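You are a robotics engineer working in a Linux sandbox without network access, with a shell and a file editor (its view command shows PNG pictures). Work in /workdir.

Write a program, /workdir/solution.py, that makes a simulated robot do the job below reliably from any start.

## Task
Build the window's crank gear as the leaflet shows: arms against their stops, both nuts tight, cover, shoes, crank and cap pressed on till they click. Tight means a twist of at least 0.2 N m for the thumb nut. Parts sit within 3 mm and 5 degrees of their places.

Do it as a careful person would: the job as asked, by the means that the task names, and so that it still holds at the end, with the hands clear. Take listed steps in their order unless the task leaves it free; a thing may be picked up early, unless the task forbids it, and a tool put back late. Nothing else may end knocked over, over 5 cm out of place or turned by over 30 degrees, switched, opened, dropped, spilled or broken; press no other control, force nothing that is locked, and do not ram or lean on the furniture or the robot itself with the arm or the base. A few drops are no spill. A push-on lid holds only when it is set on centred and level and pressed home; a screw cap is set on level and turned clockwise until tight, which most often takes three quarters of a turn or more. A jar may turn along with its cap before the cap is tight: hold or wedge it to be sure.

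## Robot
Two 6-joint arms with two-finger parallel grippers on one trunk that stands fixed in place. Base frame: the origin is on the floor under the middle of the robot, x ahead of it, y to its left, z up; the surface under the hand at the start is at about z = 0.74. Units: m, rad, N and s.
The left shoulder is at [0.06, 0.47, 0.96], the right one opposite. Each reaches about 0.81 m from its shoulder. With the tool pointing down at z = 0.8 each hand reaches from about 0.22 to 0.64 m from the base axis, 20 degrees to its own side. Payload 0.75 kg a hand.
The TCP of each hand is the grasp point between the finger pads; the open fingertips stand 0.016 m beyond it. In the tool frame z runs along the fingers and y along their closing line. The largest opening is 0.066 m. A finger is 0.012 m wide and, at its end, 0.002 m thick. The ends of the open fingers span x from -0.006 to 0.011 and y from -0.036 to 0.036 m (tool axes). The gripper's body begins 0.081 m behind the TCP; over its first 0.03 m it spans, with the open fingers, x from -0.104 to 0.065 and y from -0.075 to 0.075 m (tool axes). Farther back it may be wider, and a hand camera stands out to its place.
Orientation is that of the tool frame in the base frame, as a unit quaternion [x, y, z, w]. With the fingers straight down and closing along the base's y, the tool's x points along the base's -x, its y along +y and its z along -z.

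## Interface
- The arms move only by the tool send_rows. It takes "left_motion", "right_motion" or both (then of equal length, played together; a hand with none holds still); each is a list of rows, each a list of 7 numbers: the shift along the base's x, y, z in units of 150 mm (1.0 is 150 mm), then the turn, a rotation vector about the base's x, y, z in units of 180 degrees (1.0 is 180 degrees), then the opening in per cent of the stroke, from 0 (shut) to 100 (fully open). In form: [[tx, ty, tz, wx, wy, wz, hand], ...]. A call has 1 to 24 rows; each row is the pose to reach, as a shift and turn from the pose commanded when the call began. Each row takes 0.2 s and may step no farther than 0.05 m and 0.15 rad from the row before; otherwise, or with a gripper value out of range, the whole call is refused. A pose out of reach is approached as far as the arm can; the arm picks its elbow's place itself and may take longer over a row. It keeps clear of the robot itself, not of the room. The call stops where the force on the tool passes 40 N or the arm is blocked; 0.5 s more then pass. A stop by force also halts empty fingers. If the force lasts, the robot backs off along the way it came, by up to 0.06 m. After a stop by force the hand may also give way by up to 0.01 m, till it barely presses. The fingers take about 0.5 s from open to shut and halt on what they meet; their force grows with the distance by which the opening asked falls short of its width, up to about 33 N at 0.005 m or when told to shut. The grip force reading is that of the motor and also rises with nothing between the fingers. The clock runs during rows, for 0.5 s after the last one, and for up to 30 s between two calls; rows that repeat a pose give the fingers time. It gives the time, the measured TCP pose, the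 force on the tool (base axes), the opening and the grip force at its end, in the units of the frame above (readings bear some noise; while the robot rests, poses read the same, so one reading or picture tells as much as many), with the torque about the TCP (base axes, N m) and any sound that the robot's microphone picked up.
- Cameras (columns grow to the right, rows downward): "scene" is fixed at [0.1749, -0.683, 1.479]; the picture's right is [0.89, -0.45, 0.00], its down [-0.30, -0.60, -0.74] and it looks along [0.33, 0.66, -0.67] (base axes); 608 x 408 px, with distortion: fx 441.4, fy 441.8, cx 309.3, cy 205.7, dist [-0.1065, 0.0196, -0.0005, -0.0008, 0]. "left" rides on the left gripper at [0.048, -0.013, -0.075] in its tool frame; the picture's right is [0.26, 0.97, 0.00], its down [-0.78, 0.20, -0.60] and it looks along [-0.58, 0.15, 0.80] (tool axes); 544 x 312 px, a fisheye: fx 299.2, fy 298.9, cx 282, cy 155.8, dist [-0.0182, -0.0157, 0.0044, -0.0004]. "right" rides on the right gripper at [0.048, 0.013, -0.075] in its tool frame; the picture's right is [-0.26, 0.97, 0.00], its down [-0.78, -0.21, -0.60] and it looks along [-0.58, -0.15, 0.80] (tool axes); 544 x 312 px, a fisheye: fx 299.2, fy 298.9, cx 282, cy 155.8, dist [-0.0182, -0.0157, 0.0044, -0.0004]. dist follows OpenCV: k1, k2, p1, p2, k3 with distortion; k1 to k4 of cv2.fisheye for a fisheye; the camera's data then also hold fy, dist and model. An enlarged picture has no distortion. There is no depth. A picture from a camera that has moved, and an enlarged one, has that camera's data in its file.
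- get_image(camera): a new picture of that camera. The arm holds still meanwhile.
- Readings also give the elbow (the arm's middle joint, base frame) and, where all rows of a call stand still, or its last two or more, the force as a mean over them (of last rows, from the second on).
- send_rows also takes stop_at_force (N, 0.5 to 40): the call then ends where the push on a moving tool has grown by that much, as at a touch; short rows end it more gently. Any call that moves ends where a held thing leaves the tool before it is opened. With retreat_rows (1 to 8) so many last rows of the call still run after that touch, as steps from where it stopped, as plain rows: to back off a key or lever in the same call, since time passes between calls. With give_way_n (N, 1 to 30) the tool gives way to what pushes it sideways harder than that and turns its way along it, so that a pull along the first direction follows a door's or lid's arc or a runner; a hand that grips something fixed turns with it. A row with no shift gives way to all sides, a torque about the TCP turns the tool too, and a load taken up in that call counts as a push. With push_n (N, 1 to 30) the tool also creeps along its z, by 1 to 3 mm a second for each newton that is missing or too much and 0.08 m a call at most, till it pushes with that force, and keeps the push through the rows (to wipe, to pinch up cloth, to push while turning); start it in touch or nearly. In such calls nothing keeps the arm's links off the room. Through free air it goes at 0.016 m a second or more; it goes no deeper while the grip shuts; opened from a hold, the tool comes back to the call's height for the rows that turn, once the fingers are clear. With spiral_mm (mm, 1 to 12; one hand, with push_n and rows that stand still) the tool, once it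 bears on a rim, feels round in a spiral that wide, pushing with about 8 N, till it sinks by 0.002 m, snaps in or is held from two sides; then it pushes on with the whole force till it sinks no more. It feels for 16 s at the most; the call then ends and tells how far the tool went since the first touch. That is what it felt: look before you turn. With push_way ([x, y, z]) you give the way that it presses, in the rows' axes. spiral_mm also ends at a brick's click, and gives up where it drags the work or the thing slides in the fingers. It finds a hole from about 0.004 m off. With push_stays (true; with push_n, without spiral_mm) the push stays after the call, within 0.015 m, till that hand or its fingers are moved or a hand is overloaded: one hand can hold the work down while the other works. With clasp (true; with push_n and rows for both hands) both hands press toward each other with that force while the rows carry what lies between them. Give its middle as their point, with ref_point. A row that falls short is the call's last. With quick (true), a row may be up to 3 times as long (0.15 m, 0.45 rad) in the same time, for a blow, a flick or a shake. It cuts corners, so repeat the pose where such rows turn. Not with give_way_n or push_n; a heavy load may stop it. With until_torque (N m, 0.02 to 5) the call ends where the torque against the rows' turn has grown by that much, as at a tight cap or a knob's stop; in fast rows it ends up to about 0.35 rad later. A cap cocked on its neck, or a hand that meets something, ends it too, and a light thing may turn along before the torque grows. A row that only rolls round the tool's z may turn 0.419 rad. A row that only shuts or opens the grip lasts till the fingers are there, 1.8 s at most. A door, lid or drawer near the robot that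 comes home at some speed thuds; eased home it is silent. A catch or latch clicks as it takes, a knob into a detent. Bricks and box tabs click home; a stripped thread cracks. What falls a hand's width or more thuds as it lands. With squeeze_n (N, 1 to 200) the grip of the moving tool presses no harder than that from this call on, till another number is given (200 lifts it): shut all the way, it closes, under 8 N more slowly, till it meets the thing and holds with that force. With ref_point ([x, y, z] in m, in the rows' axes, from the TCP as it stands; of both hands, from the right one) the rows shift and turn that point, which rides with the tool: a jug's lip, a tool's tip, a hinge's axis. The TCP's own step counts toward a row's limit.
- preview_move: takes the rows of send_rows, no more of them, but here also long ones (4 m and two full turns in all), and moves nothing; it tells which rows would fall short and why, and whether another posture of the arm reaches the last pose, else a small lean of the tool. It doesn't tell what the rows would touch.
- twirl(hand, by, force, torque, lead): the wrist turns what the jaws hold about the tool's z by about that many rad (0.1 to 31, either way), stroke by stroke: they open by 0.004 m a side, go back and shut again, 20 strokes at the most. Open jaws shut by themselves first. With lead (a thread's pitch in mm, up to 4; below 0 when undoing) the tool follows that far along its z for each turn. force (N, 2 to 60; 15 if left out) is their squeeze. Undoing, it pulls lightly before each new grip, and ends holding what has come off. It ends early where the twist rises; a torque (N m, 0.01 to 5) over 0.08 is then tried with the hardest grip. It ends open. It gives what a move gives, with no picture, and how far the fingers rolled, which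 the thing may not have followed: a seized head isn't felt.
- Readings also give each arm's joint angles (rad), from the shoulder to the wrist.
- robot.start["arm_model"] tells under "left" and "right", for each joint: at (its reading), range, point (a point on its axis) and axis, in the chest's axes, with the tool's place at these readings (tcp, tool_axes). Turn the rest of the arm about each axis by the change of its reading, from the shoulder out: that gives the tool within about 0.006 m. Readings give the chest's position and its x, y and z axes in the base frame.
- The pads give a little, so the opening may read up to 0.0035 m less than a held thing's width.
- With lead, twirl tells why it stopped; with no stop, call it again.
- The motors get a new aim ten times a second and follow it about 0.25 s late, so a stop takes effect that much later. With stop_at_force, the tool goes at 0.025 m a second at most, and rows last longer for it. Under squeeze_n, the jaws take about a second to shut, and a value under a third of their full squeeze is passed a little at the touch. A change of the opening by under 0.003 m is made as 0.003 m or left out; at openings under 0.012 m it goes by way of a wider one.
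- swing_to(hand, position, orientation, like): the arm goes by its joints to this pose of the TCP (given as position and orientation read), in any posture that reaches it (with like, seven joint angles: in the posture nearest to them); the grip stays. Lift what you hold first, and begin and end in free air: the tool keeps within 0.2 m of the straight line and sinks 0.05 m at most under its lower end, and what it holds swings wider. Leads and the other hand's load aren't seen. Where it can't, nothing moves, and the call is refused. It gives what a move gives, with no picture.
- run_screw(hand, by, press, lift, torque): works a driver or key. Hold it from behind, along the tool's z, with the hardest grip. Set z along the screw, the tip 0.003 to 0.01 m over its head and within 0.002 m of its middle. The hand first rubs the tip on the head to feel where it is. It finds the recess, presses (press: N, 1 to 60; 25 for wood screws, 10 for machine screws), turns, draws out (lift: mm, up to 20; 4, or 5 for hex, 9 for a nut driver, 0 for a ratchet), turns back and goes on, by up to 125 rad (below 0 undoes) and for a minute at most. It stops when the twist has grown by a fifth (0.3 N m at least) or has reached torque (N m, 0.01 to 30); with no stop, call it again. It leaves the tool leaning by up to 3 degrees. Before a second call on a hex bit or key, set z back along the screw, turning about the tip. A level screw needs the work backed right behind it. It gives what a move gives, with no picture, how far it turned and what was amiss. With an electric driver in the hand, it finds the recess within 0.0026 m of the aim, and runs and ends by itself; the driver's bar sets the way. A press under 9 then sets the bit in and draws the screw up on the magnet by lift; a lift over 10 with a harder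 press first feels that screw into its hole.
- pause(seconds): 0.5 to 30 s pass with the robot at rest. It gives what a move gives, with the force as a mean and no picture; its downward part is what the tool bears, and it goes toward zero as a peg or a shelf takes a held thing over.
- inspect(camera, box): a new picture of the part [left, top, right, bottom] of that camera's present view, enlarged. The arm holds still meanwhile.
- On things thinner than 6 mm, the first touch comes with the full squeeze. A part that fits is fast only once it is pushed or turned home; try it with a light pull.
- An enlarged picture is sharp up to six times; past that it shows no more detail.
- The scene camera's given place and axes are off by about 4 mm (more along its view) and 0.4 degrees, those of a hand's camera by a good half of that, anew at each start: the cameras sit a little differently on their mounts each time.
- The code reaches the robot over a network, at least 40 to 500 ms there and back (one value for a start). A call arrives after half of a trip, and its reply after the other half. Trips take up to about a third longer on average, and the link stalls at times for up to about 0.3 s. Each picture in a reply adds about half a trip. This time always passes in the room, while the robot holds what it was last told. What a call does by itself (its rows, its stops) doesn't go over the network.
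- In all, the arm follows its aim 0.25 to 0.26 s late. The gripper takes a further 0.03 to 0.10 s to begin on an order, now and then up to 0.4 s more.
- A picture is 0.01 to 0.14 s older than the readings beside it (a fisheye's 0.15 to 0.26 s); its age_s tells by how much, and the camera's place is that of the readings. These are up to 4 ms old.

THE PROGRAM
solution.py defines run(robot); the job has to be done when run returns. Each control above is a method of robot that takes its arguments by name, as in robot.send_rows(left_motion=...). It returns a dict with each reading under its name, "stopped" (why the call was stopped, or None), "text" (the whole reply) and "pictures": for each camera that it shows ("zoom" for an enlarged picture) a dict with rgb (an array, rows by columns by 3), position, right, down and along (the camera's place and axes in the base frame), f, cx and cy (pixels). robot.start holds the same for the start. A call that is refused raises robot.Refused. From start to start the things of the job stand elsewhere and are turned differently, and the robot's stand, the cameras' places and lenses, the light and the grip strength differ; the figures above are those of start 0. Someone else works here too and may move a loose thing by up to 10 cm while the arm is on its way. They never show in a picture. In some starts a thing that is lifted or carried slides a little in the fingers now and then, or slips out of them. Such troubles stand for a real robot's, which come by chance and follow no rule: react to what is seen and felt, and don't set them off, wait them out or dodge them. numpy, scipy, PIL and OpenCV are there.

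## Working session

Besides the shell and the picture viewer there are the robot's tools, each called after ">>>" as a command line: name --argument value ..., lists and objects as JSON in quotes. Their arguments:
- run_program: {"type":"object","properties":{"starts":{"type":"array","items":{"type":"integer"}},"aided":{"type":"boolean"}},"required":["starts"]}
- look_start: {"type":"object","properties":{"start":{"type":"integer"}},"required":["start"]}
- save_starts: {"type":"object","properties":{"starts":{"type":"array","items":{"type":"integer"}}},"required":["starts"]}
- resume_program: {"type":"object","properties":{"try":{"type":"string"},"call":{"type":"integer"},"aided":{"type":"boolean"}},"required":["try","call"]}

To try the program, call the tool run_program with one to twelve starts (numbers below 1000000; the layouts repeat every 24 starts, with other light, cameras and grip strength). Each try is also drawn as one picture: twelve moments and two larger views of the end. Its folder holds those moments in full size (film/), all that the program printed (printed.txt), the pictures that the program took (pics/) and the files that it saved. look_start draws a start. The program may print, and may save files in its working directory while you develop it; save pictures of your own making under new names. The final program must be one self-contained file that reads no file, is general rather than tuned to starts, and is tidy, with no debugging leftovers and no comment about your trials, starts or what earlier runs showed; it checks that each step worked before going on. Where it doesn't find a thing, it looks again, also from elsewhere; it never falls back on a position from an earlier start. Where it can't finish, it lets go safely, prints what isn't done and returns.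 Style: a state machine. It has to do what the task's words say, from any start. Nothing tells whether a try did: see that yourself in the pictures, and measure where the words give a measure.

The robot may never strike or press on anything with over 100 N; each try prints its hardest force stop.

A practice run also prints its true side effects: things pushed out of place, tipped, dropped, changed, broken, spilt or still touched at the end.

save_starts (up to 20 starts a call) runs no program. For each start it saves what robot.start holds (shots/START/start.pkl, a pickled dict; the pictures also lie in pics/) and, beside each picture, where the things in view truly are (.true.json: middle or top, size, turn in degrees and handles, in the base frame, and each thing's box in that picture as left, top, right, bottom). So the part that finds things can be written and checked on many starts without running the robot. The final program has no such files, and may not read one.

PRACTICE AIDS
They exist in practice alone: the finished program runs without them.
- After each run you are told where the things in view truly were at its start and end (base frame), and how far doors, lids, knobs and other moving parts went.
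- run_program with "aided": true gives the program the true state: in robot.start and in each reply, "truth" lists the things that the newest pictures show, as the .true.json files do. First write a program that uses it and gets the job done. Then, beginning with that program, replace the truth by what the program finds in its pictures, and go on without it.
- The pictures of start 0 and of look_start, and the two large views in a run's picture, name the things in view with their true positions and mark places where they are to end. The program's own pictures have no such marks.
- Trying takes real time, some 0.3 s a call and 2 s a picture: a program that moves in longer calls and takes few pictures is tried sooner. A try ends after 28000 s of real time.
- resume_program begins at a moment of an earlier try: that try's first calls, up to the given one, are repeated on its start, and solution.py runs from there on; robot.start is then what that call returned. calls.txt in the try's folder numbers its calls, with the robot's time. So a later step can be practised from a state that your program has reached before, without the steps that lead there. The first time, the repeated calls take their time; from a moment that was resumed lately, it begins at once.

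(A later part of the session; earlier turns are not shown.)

```bash
cd /workdir; wc -l src/*; cat src/a_head.py src/b_solids.py src/c_shapes.py
```

```text
    89 src/a_head.py
   209 src/b_solids.py
   136 src/c_shapes.py
   108 src/d_camera.py
   106 src/e_fit.py
   308 src/f_arm.py
   202 src/g_survey.py
   309 src/h_plan.py
   209 src/i_cell.py
   402 src/j_handling.py
   352 src/k_job.py
  2430 total
"""Builds the window crank gear of the leaflet with two arms."""
import collections
import contextlib
import functools
import itertools
import re

import cv2
import numpy as np
from scipy.linalg import block_diag
from scipy.sparse.csgraph import dijkstra
from scipy.spatial import ConvexHull
from scipy.spatial.transform import Rotation

MM = 1e-3
TABLE = 0.74
MAT = 0.7 * MM                          # so much of a thing's foot is hidden in the mat
UP = np.array([0.0, 0.0, 1.0])


# ---------------------------------------------------------------- frames

def rot_y(a):
    c, s = np.cos(a), np.sin(a)
    return np.array([[c, 0, s], [0, 1, 0], [-s, 0, c]])


def rot_z(a):
    c, s = np.cos(a), np.sin(a)
    return np.array([[c, -s, 0], [s, c, 0], [0, 0, 1]])


def rot(vector):
    return cv2.Rodrigues(np.asarray(vector, float))[0]


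def rotvec(matrix):
    return Rotation.from_matrix(matrix).as_rotvec()


def frame(place=(0, 0, 0), axes=None):
    T = np.eye(4)
    T[:3, 3] = place
    if axes is not None:
        T[:3, :3] = axes
    return T


def inverse(T):
    return frame(-T[:3, :3].T @ T[:3, 3], T[:3, :3].T)


def carry(T, points):
    return np.asarray(points, float) @ T[:3, :3].T + T[:3, 3]


def nudged(T, twist):
    """T shifted by twist[:3] and turned about its own origin by twist[3:], in its parent's axes."""
    return frame(T[:3, 3] + twist[:3], rot(twist[3:]) @ T[:3, :3])


def gap(A, B):
    """The twist that takes B to A."""
    return np.r_[A[:3, 3] - B[:3, 3], rotvec(A[:3, :3] @ B[:3, :3].T)]


def raised(T, height):
    return frame(T[:3, 3] + UP * height, T[:3, :3])


def about(point, turn):
    """The frame that turns things by a rotation vector about a point."""
    return frame(point, rot(turn)) @ frame(-point)


def yaw_of(T):
    return np.arctan2(T[1, 0], T[0, 0])


def wrap(angle, period=2 * np.pi):
    return (angle + period / 2) % period - period / 2


def norm(v):
    return np.linalg.norm(v, axis=-1)


def unit(v):
    return v / (norm(v)[..., None] + 1e-12)


# ---------------------------------------------------------------- solids

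SPACING = 1.37 * MM


def spread(length, least=1):
    count = max(least, int(length / SPACING + 0.5))
    return (np.arange(count) + 0.5) / count


def circle_edge(x, y, z, radius):
    a = 2 * np.pi * spread(2 * np.pi * radius, 16)
    c, s, zero = np.cos(a), np.sin(a), 0 * a
    return np.c_[x + radius * c, y + radius * s, z + zero], np.c_[-s, c, zero]


def line_edge(a, b):
    a, b = np.asarray(a, float), np.asarray(b, float)
    t = spread(norm(b - a))[:, None]
    return a + t * (b - a), unit(b - a) + 0 * t


def corner_angles(outline):
    d = unit(np.roll(outline, -1, 0) - outline)
    return np.arccos(np.clip((d * np.roll(d, 1, 0)).sum(1), -1, 1))


class Profile:
    """Signed distance to a flat outline with round holes, kept as a grid."""

    def __init__(self, outline, holes=()):
        self.outline, self.holes, self.grid = outline, holes, None

    def draw(self):
        self.low = self.outline.min(0) - 6 * MM
        span = self.outline.max(0) + 6 * MM - self.low
        self.cell = max(0.1 * MM, np.sqrt(span.prod() / 3e5))
        mask = np.zeros((span / self.cell).astype(int)[::-1] + 1, np.uint8)
        cv2.fillPoly(mask, [np.round((self.outline - self.low) / self.cell * 16).astype(np.int32)], 1, shift=4)
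        for x, y, r in self.holes:
            centre = np.round((np.array([x, y]) - self.low) / self.cell * 16).astype(int)
            cv2.circle(mask, tuple(map(int, centre)), int(r / self.cell * 16), 0, -1, shift=4)
        outside, inside = (cv2.distanceTransform(m, cv2.DIST_L2, 5) for m in (1 - mask, mask))
        self.grid = (outside - np.maximum(inside - 1, 0)) * self.cell

    def distance(self, u, v):
        if self.grid is None:
            self.draw()
        i, j = (v - self.low[1]) / self.cell, (u - self.low[0]) / self.cell
        ci, cj = np.clip(i, 0, self.grid.shape[0] - 1), np.clip(j, 0, self.grid.shape[1] - 1)
        return self.grid[(ci + 0.5).astype(int), (cj + 0.5).astype(int)] + np.hypot(i - ci, j - cj) * self.cell


class Prism:
    """An anticlockwise outline (mm) with round holes, drawn out along z and chamfered at the top."""

    def __init__(self, outline, z0, z1, holes=(), chamfer=0):
        self.outline, self.chamfer = np.array(outline, float) * MM, chamfer * MM
        self.z0, self.z1, self.holes = z0 * MM, z1 * MM, np.array(holes, float).reshape(-1, 3) * MM
        self.low, self.high = np.r_[self.outline.min(0), self.z0], np.r_[self.outline.max(0), self.z1]
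        self.profile = Profile(self.outline, self.holes)
        edges = []
        for a, b, bend in zip(self.outline, np.roll(self.outline, -1, 0), corner_angles(self.outline)):
            edges += [line_edge([*a, z], [*b, z]) for z in (self.z0, self.z1 - self.chamfer)]
            if chamfer:
                along = self.chamfer * unit(b - a)
                inward = np.array([-along[1], along[0]])
                edges.append(line_edge([*(a + inward + along), self.z1], [*(b + inward - along), self.z1]))
            if bend > 1.2 and z1 - z0 > 3:
                edges.append(line_edge([*a, self.z0], [*a, self.z1 - self.chamfer]))
        edges += [circle_edge(x, y, z, r) for x, y, r in self.holes for z in (self.z0, self.z1)]
        self.creases = [np.vstack(e) for e in zip(*edges)]

    def distance(self, X):
        a = self.profile.distance(X[..., 0], X[..., 1])
        b = np.maximum(self.z0 - X[..., 2], X[..., 2] - self.z1)
        square = np.minimum(np.maximum(a, b), 0) + np.hypot(np.maximum(a, 0), np.maximum(b, 0))
        return np.maximum(square, (a + X[..., 2] - self.z1 + self.chamfer) / np.sqrt(2))

    def edges(self, eye):
        return self.creases


class Lathe:
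    """A section of (radius, z) corners (mm), turned about an upright axis."""

    def __init__(self, section, x=0, y=0):
        self.section, self.centre = np.array(section, float) * MM, np.array([x, y, 0]) * MM
        r, z = self.section.T
        self.low = self.centre + [-r.max(), -r.max(), z.min()]
        self.high = self.centre + [r.max(), r.max(), z.max()]
        self.profile = Profile(np.c_[np.where(r > 0, r, -r.max()), z])
        edges = [circle_edge(*self.centre[:2], b, a)
                 for a, b, bend in zip(r, z, corner_angles(self.section)) if a > 0 and bend > 0.6]
        self.creases = [np.vstack(e) for e in zip(*edges)]

    def distance(self, X):
        return self.profile.distance(np.hypot(X[..., 0] - self.centre[0], X[..., 1] - self.centre[1]), X[..., 2])

    def edges(self, eye):
        """Creases, and the lines along which the walls turn away from the eye."""
        edges, eye = [self.creases], eye - self.centre
        away, bearing = np.hypot(*eye[:2]), np.arctan2(eye[1], eye[0])
        for (r0, z0), (r1, z1) in zip(self.section[:-1], self.section[1:]):
            if z1 - z0 > 0.9 * MM:
                cosine = (r0 + (r1 - r0) / (z1 - z0) * (eye[2] - z0)) / (away + 1e-9)
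                for side in (1, -1) if abs(cosine) < 0.95 else ():
                    a = bearing + side * np.arccos(cosine)
                    out = np.array([np.cos(a), np.sin(a), 0])
                    edges.append(line_edge(self.centre + r0 * out + z0 * UP, self.centre + r1 * out + z1 * UP))
        return [np.vstack(e) for e in zip(*edges)]


class Hull:
    """A convex body that hides things but is not itself looked for."""

    def __init__(self, corners):
        corners = np.array(corners, float)
        self.planes, self.low, self.high = ConvexHull(corners).equations, corners.min(0), corners.max(0)

    def distance(self, X):
        return (X @ self.planes[:, :3].T + self.planes[:, 3]).max(-1)


class Wire:
    """Straight edges (mm) that hide nothing."""

    def __init__(self, lines):
        lines = np.array(lines, float) * MM
        self.low, self.high = lines.min((0, 1)), lines.max((0, 1))
        self.creases = [np.vstack(e) for e in zip(*(line_edge(a, b) for a, b in lines))]

    def distance(self, X):
        return np.ones(X.shape[:-1])

    def edges(self, eye):
        return self.creases


class Shape:
    def __init__(self, *solids):
        self.solids = solids
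        self.low, self.high = np.min([s.low for s in solids], 0), np.max([s.high for s in solids], 0)
        self.middle = (self.low + self.high) / 2
        self.radius = norm(self.high - self.middle)

    def distance(self, X):
        return np.min([s.distance(X) for s in self.solids], 0)

    def cloud(self):
        """Points that fill the shape."""
        ticks = [a + (b - a) * spread((b - a) * 0.8, 2) for a, b in zip(self.low, self.high)]
        grid = np.stack(np.meshgrid(*ticks), -1).reshape(-1, 3)
        return grid[self.distance(grid) < 0]

    def sample(self):
        """Some points along its creases and within it."""
        return np.vstack([thinned(np.vstack([solid.creases[0] for solid in self.solids]), 260), thinned(self.cloud, 100)])

    def edges(self, eye):
        return [np.vstack(e) for e in zip(*(s.edges(eye) for s in self.solids))]

    def hides(self, X, eye):
        """Which of the points X this shape hides from the eye, all in its own frame."""
        way = eye - X
        way[np.abs(way) < 1e-9] = 1e-9
        hidden = np.zeros(len(X), bool)
        for solid in self.solids:
            a, b = (solid.low - X) / way, (solid.high - X) / way
            near, far = np.maximum(np.minimum(a, b).max(1), 0), np.minimum(np.maximum(a, b).min(1), 1)
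            hit = np.flatnonzero((far >= near) & ~hidden)
            if len(hit):
                t = near[hit, None] + (far - near)[hit, None] * np.linspace(0, 1, 20) ** 1.5
                hidden[hit] = solid.distance(X[hit, None] + t[..., None] * way[hit, None]).min(1) < -0.12 * MM
        return hidden


def box(x0, x1, y0, y1):
    return [(x0, y0), (x1, y0), (x1, y1), (x0, y1)]


def chamfered(*corners):
    """A section from corners (radius, z) and (radius, z, chamfer)."""
    section, points = [], np.array([corner[:2] for corner in corners], float)
    for corner, point, *sides in zip(corners, points, np.roll(points, 1, 0), np.roll(points, -1, 0)):
        section += [point + corner[2] * unit(side - point) for side in sides] if corner[2:] else [point]
    return section


def rod(radius, z0, z1, *chamfer):
    return chamfered((0, z0), (radius, z0), (radius, z1, *chamfer), (0, z1))


def tooth(angle, flank):
    """The outline of a gear tooth whose flank is given as (radius, half width) corners."""
    corners = [(r, -w, 0) for r, w in flank] + [(r, w, 0) for r, w in flank[::-1]]
    return [tuple(c[:2]) for c in np.array(corners) @ rot_z(np.radians(angle)).T]


def arc(radius, first, last, count):
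    return [(radius * np.cos(a), radius * np.sin(a)) for a in np.radians(np.linspace(first, last, count))]


def thinned(points, most):
    return points[np.linspace(0, len(points) - 1, min(most, len(points))).astype(int)]


# ---------------------------------------------------------------- the kit (mm, each thing's foot at z = 0)

PIVOT, POST, BORE, STOP = (24.4, 14), (66, -24), (-20.8, -22.7), (122, 2.2)
ARM_PIN, STOPPED = 110.1, 12.5           # the pin at the end of a toothed arm, and its y with the arm at its stop
PLATE_TOP, KNOB = 22, 60.3


def jig_shape():
    solids = [Prism(box(-150, 150, -49.1, 50.7), 0, 12),
              Prism(box(-81.8, 81.8, -42, 43.8), 12, PLATE_TOP, [(*BORE, 8.7)])]
    for s in (1, -1):
        solids += [Lathe(rod(3.95, PLATE_TOP, 45.5, 0.8), s * PIVOT[0], PIVOT[1]),
                   Lathe(rod(7.95, PLATE_TOP, 41.2), s * POST[0], POST[1]),
                   Lathe(rod(3.9, 41.2, 58, 0.8), s * POST[0], POST[1]),
                   Prism(box(*sorted([s * 118.1, s * 147.9]), -5.9, 35.7), 12, 23.5),
                   Lathe(rod(2.9, 23.5, 32.9, 0.6), s * STOP[0], STOP[1]),
                   Lathe(rod(4.05, 12, 12.8), s * 125.1, -29.5)]
    return Shape(*solids)


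def arm_shape():
    teeth = [tooth(185.65 + 22.5 * k, [(20.2, 2.25), (24, 1.75), (26.3, 0.78)]) for k in range(-5, 5)]
    edge = [(17, -10.2), (114.5, -7), (118, -5.5), (119.5, -2)]
    return Shape(Prism(sum(teeth, []) + arc(20.3, 290, 420, 14), 0, 8, [(0, 0, 8)]),
                 Prism(edge + [(x, -y) for x, y in edge[::-1]], 0, 4.1),
                 Prism(box(18.3, 85.1, -4, 4), 4.1, 9.2, (), 1.1), Lathe(rod(2.8, 4.1, 13.3, 0.6), ARM_PIN, 0))


def spindle_shape():
    teeth = [tooth(45 * k, [(8.3, 1.55), (12, 1.9), (14.5, 0.7)]) for k in range(8)]
    return Shape(Lathe([(0, 0), (3, 0), (4, 1), (4, 11.3), (0, 11.3)]), Prism(sum(teeth, []), 11.3, 19),
                 Lathe(rod(4.95, 19, 72, 1)))


def plate_shape():
    holes = [(s * x, y, 4.5) for x, y in (PIVOT, POST) for s in (1, -1)] + [(*BORE, 8.25)]
    return Shape(Prism(box(-84.1, 84.1, -41.1, 23.1), 0, 4.8, holes), Prism(box(2.5, 39.4, -21.5, -15.3), 4.8, 16.7))


def crank_shape():
    return Shape(Lathe(rod(12.1, 0, 14.2)), Lathe(rod(4, 14.2, 21, 0.7)),
                 Prism([(9, -7), (66.7, -5.1), (66.7, 5.1), (9, 7)], 0.4, 7.6),
                 Lathe([(0, 7.6), (3.85, 7.6), (4.15, 11.3), (8.5, 23.6), (7.8, 26.8), (5.7, 29.5), (0, 30.5)], KNOB, 0))


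def turned(*corners):
    return Shape(Lathe(chamfered(*corners)))


class Kind:
    """A sort of part. It looks the same again after a turn by its period (0: after any turn).

    Its rests are the ways in which it can lie: upright first, then tipped by (pitch, roll, spin) in degrees.
    A round one may also come to lean against something, and falls into each rest from a landing that is tipped farther."""

    def __init__(self, name, shape, colour, count=1, period=0.0, tipped=()):
        self.name, self.shape, self.colour, self.count, self.period = name, shape, np.array(colour), count, period
        self.rests = [self.lying(*angles) for angles in [(0, 0, 0), *tipped]]
        self.landings = self.rests if period else [self.lying(pitch, 0, 0) for pitch in (26, 104, 180)[:len(self.rests)]]
        self.leanings = [] if period else [self.lying(pitch, 0, 0) for pitch in (30, 60, 122, 150)[:4 if HEADLONG in tipped else 2]]
        self.turns = np.array([frame(axes=rot_z(a)) for a in np.arange(0, WHOLE - 1e-3, period or WHOLE / 48)])

    def lying(self, *angles):
        axes = Rotation.from_euler("YXZ", angles, degrees=True).as_matrix()
        return frame(-UP * (self.shape.sample @ axes[2]).min(), axes)

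    def period_at(self, pose):
        """The turn about the upright after which it looks the same at this pose."""
        return self.period if abs(pose[2, 2]) > 0.95 else WHOLE


WHOLE = 2 * np.pi
SIDEWAYS, HEADLONG = (90, 0, 0), (180, 0, 0)
JIG = Kind("jig", jig_shape(), (150, 130, 110), period=WHOLE)
BEARING = Kind("bearing", turned((4.4, 0), (8, 0, 0.5), (8, 12, 0.45), (4.4, 12, 0.9)), (85, 50, 24), tipped=[SIDEWAYS])
BUSHING = Kind("bushing", turned((4.45, 0), (10.8, 0), (10.8, 2), (7.5, 2), (7.5, 17.5, 0.4), (4.45, 17.5)),
               (135, 132, 118), 2, tipped=[(102, 0, 0), HEADLONG])
LEVER = Kind("toothed arm", arm_shape(), (120, 120, 120), 2, WHOLE)
RING = Kind("spacer ring", turned((8.1, 0), (13, 0, 0.45), (13, 8, 0.45), (8.1, 8, 0.4)), (45, 45, 45), 2,
            tipped=[SIDEWAYS])
SPINDLE = Kind("spindle", spindle_shape(), (62, 64, 58), period=WHOLE / 8, tipped=[(99.5, 0, 22.5)])
PLATE = Kind("top plate", plate_shape(), (145, 146, 146), period=WHOLE)
NUT = Kind("thumb nut", turned((4.5, 0), (8, 0), (8, 4.2), (12.53, 4.2), (12.53, 14.05), (4.5, 14.05)), (140, 108, 32), 2,
           tipped=[SIDEWAYS, HEADLONG])
COLLAR = Kind("collar", turned((5.4, 0), (7.75, 0, 0.9), (7.75, 5.3), (11.85, 5.3), (11.85, 13.9), (5.4, 13.9)),
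              (135, 54, 45), tipped=[SIDEWAYS, HEADLONG])
SHOE = Kind("shoe", turned((0, 9.5), (3.3, 9.5), (3.3, 0), (9, 0), (9, 13, 1), (0, 13)), (59, 97, 143), 2,
            tipped=[SIDEWAYS, HEADLONG])
COVER = Kind("cover", Shape(Prism(box(-83.9, 83.9, -40.9, 18.1), 0, 24, [(*BORE, 6.3)])), (180, 184, 180), period=WHOLE)
CRANK = Kind("crank", crank_shape(), (140, 143, 140), period=WHOLE, tipped=[(5.3, 85.5, 0), (5.3, -85.5, 0)])
CAP = Kind("cap", turned((0, 8), (4.5, 8), (4.5, 0), (11, 0), (11, 9.9), (6.5, 11.7), (0, 12.5)), (88, 90, 98),
           tipped=[SIDEWAYS, HEADLONG])
KINDS = [COVER, PLATE, LEVER, CRANK, SPINDLE, NUT, COLLAR, RING, CAP, BUSHING, SHOE, BEARING]
SNAPS = (COVER, SHOE, CRANK, CAP)
BOARD = Shape(Wire([[(-210.5, 0, 2), (210.5, 0, 2)], *([(x, 0, 2), (x, 125, 218.5)] for x in (-210.5, 210.5))]))


def finger_shape(opening):
    """Both fingers and their carriage in the tool's frame."""
    corners = np.array([(-1.6, -0.4, 16.5), (10.6, -0.4, 16.5), (-1.6, 2.5, 16.5), (10.6, 2.5, 16.5), (-28, 6.8, -56),
                        (33, 6.8, -56), (-25, 22, -42), (30, 22, -42), (-30, 22, -76), (33, 22, -76)]) * MM
    return Shape(*(Hull((corners + [0, opening / 2, 0]) * [1, s, 1]) for s in (1, -1)))


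def finger_edges(opening):
    """The edges of the fingers' inner faces that the hand's camera sees against the table."""
    y = 496.5 * opening - 0.1
    return Shape(Wire([[(x0, s * (y + y0), z0), (x1, s * (y + y1), z1)] for s in (1, -1) for x0, y0, z0, x1, y1, z1
                       in [(-1.63, 0.15, 14.5, -15.93, 4.18, -25), (-0.1, 0, 16, 4.5, 0, 16)]]))


def casing(low, high, step):
    """Points (mm) on those faces of a box on the hand that can come down on something."""
    grid = np.stack(np.meshgrid(*(np.linspace(a, b, 2 + int((b - a) / step)) for a, b in zip(low, high))), -1)
    return [p for p in grid.reshape(-1, 3) if p[2] == high[2] or p[0] in (low[0], high[0])]


def camera_points(outward):
    return np.array(casing((36, -13 * outward - 14, -100), (67, -13 * outward + 14, -73), 6)) * MM


@functools.cache
def hand_points(opening):
    """Points on the fingers and on the body of the hand, in the tool's frame."""
    points = []
    for z in (16.5, 14, 11, 7, 2, -4, -11, -19, -28, -38, -48, -58):
        back, front, thick = (np.interp(z, [-56, -42, 2.5, 16.5], sizes)
                              for sizes in ([-28, -23, -6.3, -1.4], [33, 28, 11.5, 10.3], [22, 22, 3.4, 2.3]))
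        for x, y, side in itertools.product(np.linspace(back, front, 3 + int((front - back) / 8)), (0, thick), (1, -1)):
            points.append((x, side * (opening / 2 / MM + y), z))
    return np.array(points + casing((-22, -78, -100), (22, 78, -76), 10) + casing((-132, -26, -150), (-68, 26, -92), 11)) * MM


FINGER_POINTS = int((hand_points(0)[:, 2] > -0.06).sum())
```

```bash
cd /workdir; cat src/g_survey.py src/i_cell.py
```

```text
# ---------------------------------------------------------------- finding things on the table

BENCH = np.array([[0.2, -0.48], [0.8, 0.5]])


class Part:
    """A thing of the kit and where it was last seen; seat is set once it has been fitted.

    One that was found in a picture has a merit, and the place of the eye that saw it."""

    def __init__(self, kind, pose, merit=0.0, eye=None):
        self.kind, self.pose, self.merit, self.eye, self.seat = kind, pose, merit, eye, None

    @property
    def body(self):
        return self.kind.shape, self.pose

    @property
    def middle(self):
        return carry(self.pose, self.kind.shape.middle)

    @property
    def points(self):
        return carry(self.pose, self.kind.shape.sample)

    @property
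    def cloud(self):
        return carry(self.pose, self.kind.shape.cloud)

    @property
    def rest(self):
        """The way of lying that is nearest to the part's pose."""
        ups = (self.pose @ self.kind.turns)[:, 2, :3]
        return max(self.kind.rests, key=lambda rest: (ups @ rest[2, :3]).max())

    @property
    def lookalikes(self):
        """The part's pose, and the one that is easily mistaken for it."""
        middle = self.kind.shape.middle
        if self.kind in (COVER, PLATE):
            return [self.pose, self.pose @ frame(middle * [2, 2, 0], rot_z(np.pi))]
        if self.kind in (BUSHING, NUT, COLLAR, SHOE, CAP):
            return [self.pose, self.pose @ frame(2 * middle, rot_y(np.pi))]
        return [self.pose]

    def seen_at(self, pose):
        """Takes a pose from a picture, which tells the height less well than the table under the part does."""
        height = carry(pose, self.kind.shape.sample)[:, 2].min() - TABLE
        self.pose = raised(pose, -height * (height < 0.003))

    def doubt(self, shift, turn):
        """The covariance of the part's pose; its height and tilt are known where it lies on the table."""
        rest = self.rest
        height = self.middle[2] - TABLE - carry(rest, self.kind.shape.middle)[2]
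        lies = abs(height) < 0.003 and (self.pose[2, :3] @ self.kind.turns[:, :3, :3] @ rest[2, :3]).max() > 0.997
        turn *= 0.04 / min(0.04, self.kind.shape.radius)
        height, tilt = (0.0012, 0.005) if lies else (0.003, max(0.05, turn))
        return level_doubt(shift, height, tilt, turn if self.kind.period_at(self.pose) else 1e-4)

    def resembles(self, other):
        """Whether another part is of the same kind and lies nearly as this one does."""
        return (self.kind is other.kind and norm(self.middle - other.middle) < 0.008
                and ((self.pose @ self.kind.turns)[:, :3, :3] * other.pose[:3, :3]).sum((1, 2)).max() > 2.7)

    def overlaps(self, other):
        small, large = sorted((self, other), key=lambda part: part.kind.shape.radius)
        points = carry(inverse(large.pose) @ small.pose, thinned(small.kind.shape.cloud, 300))
        return (large.kind.shape.distance(points) < 0).mean() > 0.1


def level_doubt(shift, height, tilt, turn):
    return spreads(shift, shift, height, tilt, tilt, turn)


def colour_of(views, part):
    """The part's middle colour in the views that show it."""
    points = carry(part.pose, thinned(part.kind.shape.cloud, 400))
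    found = []
    for view in views:
        pixels = view.project(points)
        found.append(sample(view.tones, pixels[None])[0][view.shows(pixels) & ~view.hidden(points, ())])
    found = np.vstack(found)
    return np.median(found, 0) if len(found) > 40 else None


def colour_misfit(views, part):
    """How unlike its kind's colour the part shows, in units of what light and shade can do."""
    colour = colour_of(views, part)
    if colour is None:
        return np.inf
    ratio = np.log((colour + 12) / (part.kind.colour + 12))
    return np.hypot(norm(ratio - ratio.mean()) / 0.22, ratio.mean() / 0.45)


class Plan:
    """One level of the bench as seen from straight above, put together from views that share one eye."""

    CELL = 1 * MM

    def __init__(self, views, region, level=TABLE):
        self.views, self.low, self.level, self.eye = views, region[0], level, views[0].pose[:3, 3]
        x, y = (np.arange(a, b, self.CELL) for a, b in region.T)
        self.ground = ground = np.stack([*np.meshgrid(x, y), np.full((len(y), len(x)), level)], -1)
        image, inside = np.zeros(ground.shape, np.float32), np.zeros(ground.shape[:2])
        for view in views:
            pixels = view.project(ground)
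            depth = np.minimum(pixels, view.size - 1 - pixels).min(-1)
            better = depth > inside
            image[better], inside[better] = sample(view.tones, pixels)[better], depth[better]
        shown = cv2.erode((inside > 0).astype(np.float32), np.ones((7, 7)))[..., None]
        self.grain = {1: grain_of(image, 1.0) * shown, 2: cv2.pyrDown(grain_of(image, 1.6) * shown)}

    def flat(self, X):
        """Where points show on the level."""
        return self.eye[:2] + (X - self.eye)[:, :2] * (self.eye[2] - self.level) / (self.eye[2] - X[:, 2:])

    def erase(self, points):
        """Takes out the edges that these points account for."""
        spots = (self.flat(points) - self.low) / self.CELL
        for step, grain in self.grain.items():
            mask = np.zeros(grain.shape[:2], np.uint8)
            mask[tuple(np.clip((spots[:, ::-1] / step).round().astype(int), 0, np.array(mask.shape) - 1).T)] = 1
            grain[cv2.dilate(mask, np.ones((7 - 2 * step,) * 2)) > 0] = 0

    def stencil(self, shape, pose, cell):
        """The shape's edges as they would show in the plan, and the pixel of its origin."""
        eye = carry(inverse(pose), self.eye)
        P, T = shape.edges(eye)
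        keep = thinned(np.arange(len(P)), 700)
        keep = keep[~shape.hides(P[keep], eye)]
        a, b = self.flat(carry(pose, P[keep])), self.flat(carry(pose, P[keep] + 1e-4 * T[keep]))
        spots = np.round((a - pose[:2, 3]) / cell).astype(int)
        corner = np.minimum(spots.min(0), 0)
        stencil = np.zeros((*(np.maximum(spots.max(0), 0) - corner + 1)[::-1], 2), np.float32)
        stencil[tuple((spots - corner).T[::-1])] = -doubled(unit(b - a))
        return stencil / norm(stencil).sum(), -corner

    def candidates(self, kind, rest, room):
        """The places within the room where the edges of this kind, lying this way, lie best on the plan's."""
        shape, period, found = kind.shape, kind.period_at(rest), []
        slimness = (self.eye[2] - self.level) / carry(rest, shape.sample)[:, 2].max()
        if slimness < 1.7:
            return []
        step = 2 if shape.radius > 0.042 else 1
        grain, cell = self.grain[step], step * self.CELL
        yaws = np.arange(0, period, min(0.26, 0.008 / shape.radius)) if period else [0]
        cuts = [np.linspace(0, n, 1 + int(np.ceil(n / min(170, 7 * slimness)))).astype(int) for n in grain.shape[1::-1]]
        for (x0, x1), (y0, y1) in itertools.product(*(list(zip(c, c[1:])) for c in cuts)):
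            centre = np.r_[self.low + cell * np.array([x0 + x1, y0 + y1]) / 2, self.level]
            free = room[::step, ::step][y0:y1, x0:x1]
            for yaw in yaws if free.any() and grain[y0:y1, x0:x1].any() else ():
                lying = frame(axes=rot_z(yaw)) @ rest
                stencil, (u, v) = self.stencil(shape, frame(centre) @ lying, cell)
                size = x1 - x0 + stencil.shape[1] - 1, y1 - y0 + stencil.shape[0] - 1
                window = cv2.warpAffine(grain, np.float32([[1, 0, u - x0], [0, 1, v - y0]]), size, flags=cv2.INTER_NEAREST)
                score = cv2.matchTemplate(window, stencil, cv2.TM_CCORR) * free
                for i in peaks(score, 9)[:2 if period else 8]:
                    place = self.low + cell * np.array([x0 + i % (x1 - x0), y0 + i // (x1 - x0)])
                    found.append(Part(kind, frame([*place, self.level]) @ lying, score.flat[i]))
        return distinct(found, 80)


def distinct(parts, most):
    """The best of these parts, leaving out those that lie as a better one does."""
    kept = []
    for part in sorted(parts, key=lambda p: -p.merit):
        if not any(map(part.resembles, kept)):
            kept.append(part)
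            if len(kept) == most:
                break
    return kept


def shown_share(views, part, others):
    """How much of a part the views show."""
    points = thinned(part.points, 80)
    return (np.any([view.shows(view.project(points)) for view in views], 0) & ~views[0].hidden(points, others)).mean()


def judged(views, part, others=()):
    """A candidate fitted to the views that show it, with a merit from its edges and its colour; or None."""
    kind = part.kind
    views = [v for v in views if v.shows(v.project(part.middle), -0.5 * kind.shape.radius * v.scale_at(part.middle))]
    if not views or shown_share(views, part, others) < 0.3 or colour_misfit(views, part) > 4:
        return None
    fit = refine(views, kind.shape, part.pose, part.doubt(0.004, 0.1), others, widths=(6, 4, 2.5, 1.6, 1.1, 1))
    fitted = Part(kind, fit.pose, eye=views[0].pose[:3, 3])
    flaws = 0.03 * colour_misfit(views, fitted) ** 2 + 0.6 * max(0, 0.7 - shown_share(views, fitted, others))
    fitted.merit = 0.3 * part.merit + 0.35 * (fit.score + fit.poorest) - min(flaws, 1)
    fitted.seen_at(fit.pose)
    return fitted


def recognise(plan, kind, rests, lay=lambda part: [part], others=(), room=True):
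    """The likeliest parts of a kind in the plan, best first; lay tells how a candidate could really lie."""
    found, room = [], np.broadcast_to(room, plan.ground.shape[:2])
    for rest in rests:
        laid = (part for candidate in plan.candidates(kind, rest, room) for part in lay(candidate))
        found += itertools.islice(filter(None, (judged(plan.views, part, others) for part in laid)), 15)
    return distinct(found, 6)


# ---------------------------------------------------------------- the work cell

class Cell:
    """The arms, the jig, the leaflet's board and the parts as last seen.

    Phantoms are parts that were not there after all, and upset are the kinds that may have come to lie any way up."""

    def __init__(self, robot):
        self.robot, self.jig, self.board, self.parts, self.phantoms = robot, None, None, [], []
        self.arms = [Arm(robot, side) for side in ("left", "right")]
        self.busy, self.trained, self.upset = None, set(), {CRANK}

    def rest(self):
        if self.busy:
            self.busy.park()
        self.busy = None

    def engage(self, arm):
        """Makes room for this arm, and lets it learn its errors at its first turn."""
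        if self.busy is not arm:
            self.rest()
            self.busy = arm
        if arm not in self.trained:
            self.train(arm)

    def bodies(self, *without):
        return [part.body for part in self.parts if part not in without]

    def others(self, *without):
        return [self.jig.body, *self.bodies(*without)]

    def terrain(self, *without):
        return Terrain(self.jig, self.board, [part for part in self.parts if part not in without])

    def viewpoint(self, arm, ground, place, distance, lean, swing, roll=0.0):
        """Joint readings at which the hand's camera has a place well in view from about this far, or None."""
        heading = np.arctan2(*(place - arm.shoulder[:3, 3])[1::-1]) + swing
        for farther, tilt in itertools.product((0, 0.04, 0.08), sorted(np.arange(-0.4, 0.7, 0.05), key=lambda t: abs(t - lean))):
            axes = attitude(heading, tilt) @ rot_z(roll)
            eye = frame(axes=axes) @ arm.eye()
            q = arm.joints(frame(place - (distance + farther) * unit(eye[:3, 2] + 0.15 * eye[:3, 1]) - eye[:3, 3], axes))
            if usable(q) and 0.7 < q[2] < 2.45:
                points = arm.extent(q)
                if not near_body(points - 0.01) and (points[:, 2] > ground(points)).all():
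                    return q
        return None

    def view_from(self, arm, q):
        self.engage(arm)
        arm.travel(q, STROKE)
        return arm.picture()

    def view_of(self, place, distance, lean, swing):
        """A picture of a place by a hand's camera, that of the busy arm if it gets there; or None."""
        for arm in sorted(self.arms, key=lambda a: (a is not self.busy, -a.outward * place[1])):
            if (q := self.viewpoint(arm, self.terrain().ground, place, distance, lean, swing)) is not None:
                return self.view_from(arm, q)
        return None

    def view_on(self, part):
        """A close picture of a part, from where it is least hidden and from another side than it was found from; or None."""
        ground, middle, points, choices = self.terrain().ground, part.middle, thinned(part.points, 60), []
        for arm, lean, swing in itertools.product(self.arms, (0.2, -0.2), (0, 0.7, -0.7)):
            if (q := self.viewpoint(arm, ground, middle, 0.2 + 0.6 * part.kind.shape.radius, lean, swing)) is not None:
                eye = (arm.tool(q) @ arm.eye())[:3, 3]
                price = screened(points, eye, self.others(part)).mean() + 2 * norm(eye - middle) + 0.1 * (abs(swing) - lean)
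                if part.eye is not None:
                    price += max(0, 0.4 - norm(unit(eye - middle) - unit(part.eye - middle)))
                choices.append((price + 0.5 * (arm is not self.busy), arm, q))
        return self.view_from(*min(choices, key=lambda choice: choice[0])[1:]) if choices else None

    def train(self, arm):
        """Shows the arm its own fingers, and the jig from several sides."""
        found, ground = 0, self.terrain().ground
        for aside, distance, lean, swing, roll, opening in [(0.02, 0.29, 0.1, 0, 0, 0.066), (0.04, 0.25, 0.3, 0.35, 0, 0.045),
                                                            (0, 0.26, 0.3, -0.4, 0.6, 0.03), (0.03, 0.25, 0.1, 0.1, -0.9, 0.066)]:
            q = self.viewpoint(arm, ground, self.jig.pose[:3, 3] + [0, aside * arm.outward, 0.03], distance, lean, swing, roll)
            if q is not None:
                arm.travel(q, opening)
                view = arm.picture()
                view.blockers = []
                arm.sight(view, finger_edges(arm.width))
                view.blockers = [(finger_shape(arm.width), inverse(arm.eye()))]
                found += arm.sight(view, *self.jig.body, self.bodies()) is not None
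        if found < 2:
            raise Setback(f"the {arm.side} hand's camera does not find the jig")
        self.trained.add(arm)

    def overview(self):
        """Enlarged pictures of the whole bench from the scene camera."""
        whole = View(self.robot.start["pictures"]["scene"])
        x, y = (np.linspace(a + 0.02, b - 0.02, 40) for a, b in BENCH.T)
        pixels = whole.project(np.stack([*np.meshgrid(x, y), np.full((40, 40), TABLE)], -1).reshape(-1, 3))
        pixels = pixels[whole.shows(pixels)]
        size = whole.size / np.clip(1 / (0.55 * MM * whole.scale_at(np.r_[BENCH.mean(0), TABLE])), 2, 6)
        views = []
        for tile in np.unique(((pixels - pixels.min(0)) / (0.9 * size)).astype(int), axis=0):
            low = np.clip(pixels.min(0) + (0.9 * tile - 0.05) * size, 0, whole.size - size)
            reply = self.robot.inspect(camera="scene", box=[int(c) for c in (*low, *(low + size))])
            views.append(View(reply["pictures"]["zoom"]))
        return Plan(views, BENCH)

    def find_jig(self, plan):
        found = recognise(plan, JIG, JIG.rests)
        if not found or found[0].merit < 0.5:
            raise Setback("the jig is not to be seen")
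        pose = found[0].pose
        self.jig = Part(JIG, frame([*pose[:2, 3], TABLE], rot_z(yaw_of(pose))))

    def find_board(self):
        """Finds the leaflet's board behind the jig, so as to keep clear of it."""
        view, guess = View(self.robot.get_image(camera="scene")["pictures"]["scene"]), self.jig.pose @ frame([-0.04, 0.14, 0])
        self.board = locate([view], BOARD, guess, spreads(0.02, 0.055, 0.001, 0.003, 0.003, 0.05), pivot=guess[:3, 3]).pose
        note("board", view, [], at=(inverse(self.jig.pose) @ self.board)[:2, 3])  # dev

    def missing(self, kinds=KINDS):
        return [kind for kind in kinds if sum(part.kind is kind for part in self.parts) < kind.count]

    def may_lie(self, part):
        """Whether a loose part could be there: at this station, and not where something else is."""
        (x, y, _), (u, v, _) = (carry(inverse(pose), part.middle) for pose in (self.jig.pose, self.board))
        side = 0.33 if part.kind.leanings and part.pose[2, 2] < 0.95 else 0.39
        return (abs(x) < side and y < 0.25 and (abs(u) > 0.2 or v < 0.01)
                and not any(map(part.overlaps, [self.jig, *self.parts])))

    def odd(self, kind, pose):
        """Whether a part lies as it could only after a fall, though none of its kind has been upset."""
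        return kind not in self.upset and (pose[2, 2] < 0.95 or pose[2, 3] > TABLE + 0.004)

    def credible(self, found, least=0.45):
        """The finds that could be missing parts, best first."""
        def merit(part):
            doubts = (0.1 * part.resembles(p) + 0.04 * part.overlaps(p) for p in self.phantoms if p.kind is part.kind)
            return part.merit - sum(doubts) - 0.2 * self.odd(part.kind, part.pose)

        kept = []
        for part in sorted(found, key=merit, reverse=True):
            if merit(part) > least and self.missing([part.kind]) and self.may_lie(part) and not any(map(part.overlaps, kept)):
                kept.append(part)
        return kept

    def find_parts(self, plan):
        """Finds missing parts in the scene camera's plan, large ones first. Gives the faint or tipped finds."""
        def lay(part):
            return [part] if self.may_lie(part) else []

        for kinds, ways, least in ((KINDS[:5], 1, 0.55), (KINDS[5:], 1, 0.66), (KINDS, None, np.inf)):
            for part in (self.jig, *self.parts):
                plan.erase(part.cloud)
            found = [part for kind in self.missing(kinds)
                     for part in recognise(plan, kind, kind.rests[:None if kind is CRANK else ways], lay)]
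            while clear := self.credible(found, least):
                self.parts.append(clear[0])
        return self.credible(found, 0.4)

    def review(self, view, place, *without):
        """Finds anew the loose parts near a place that a picture shows well. Gives those that have gone."""
        gone = []
        for part in (p for p in self.parts if not p.seat and p not in without and norm(p.points - place).min() < 0.12):
            others = self.others(part)
            if shown_share([view], part, others) > (0.6 if part.kind in (COVER, PLATE) else 0.8):
                fit = locate([view], *part.body, part.doubt(0.004, 0.04), others)
                note("review", view, [(part.kind, fit.pose)], kind=part.kind.name, score=fit.score, poorest=fit.poorest, twist=fit.twist)  # dev
                if fit.score > 0.55:
                    part.seen_at(fit.pose)
                elif fit.score < 0.44:
                    gone.append(part)
        return gone

    def scan(self, view, place):
        """What may be missing parts in a hand camera's picture of a place: on the table, or on or against what is there."""
        def lay(part):
            clearance = terrain.clearance(part.points)
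            ways = [part] * int(clearance < 0.003)
            if clearance < -0.002:
                ways.append(terrain.settled(part, view.pose[:3, 3]))
            return filter(self.may_lie, ways)

        for part in self.review(view, place):
            self.parts.remove(part)
        terrain, region, bodies, found = self.terrain(), np.clip(place[:2] + [[-0.16], [0.16]], *BENCH), self.others(), []
        known = np.vstack([carry(pose, view.outline(shape, pose, bodies, 3000)[0]) for shape, pose in bodies])
        for level, area in [(TABLE, region), *terrain.levels(region)]:
            plan = Plan([view], area + [[-0.03], [0.03]], level)
            spots = plan.ground[::4, ::4].reshape(-1, 3)
            plan.erase(np.vstack([known, spots[view.hidden(spots, ())]]))
            for kind in self.missing():
                for ways, room in zip((kind.rests, kind.leanings), terrain.rooms(plan.ground, kind.shape.radius)):
                    found += recognise(plan, kind, ways, lay, bodies, room)
            if len(self.credible(found, 0.6)) >= len(self.missing()):
                break
        note("scan", view, [(p.kind, p.pose) for p in self.credible(found, 0.3)[:3]], found=[(p.kind.name, round(float(p.merit), 2)) for p in self.credible(found, 0.3)[:3]])  # dev
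        return self.credible(found)[:4]

    def spot(self, part, view):
        """Takes from a close picture where a loose part lies and which way round. False if it is not there."""
        fits = [locate([view], part.kind.shape, pose, part.doubt(0.005, 0.06), self.others(part)) for pose in part.lookalikes]
        fit = max(fits, key=lambda f: f.evidence * (1.1 if f is fits[0] else 1) * (0.6 if self.odd(part.kind, f.pose) else 1))
        seen = Part(part.kind, fit.pose)
        misfit = colour_misfit([view], seen)
        note("spot", view, [(part.kind, fit.pose)], score=fit.score, poorest=fit.poorest, twist=fit.twist, misfit=misfit, ev=[round(float(f.evidence)) for f in fits], flip=fit is not fits[0])  # dev
        twin = any(p is not part and p.kind is part.kind and seen.overlaps(p) for p in self.parts)
        if fit.score < 0.5 or fit.poorest < 0.66 * fit.score or misfit > 4 or twin:
            return False
        part.seen_at(fit.pose)
        part.eye = None
        return True
```

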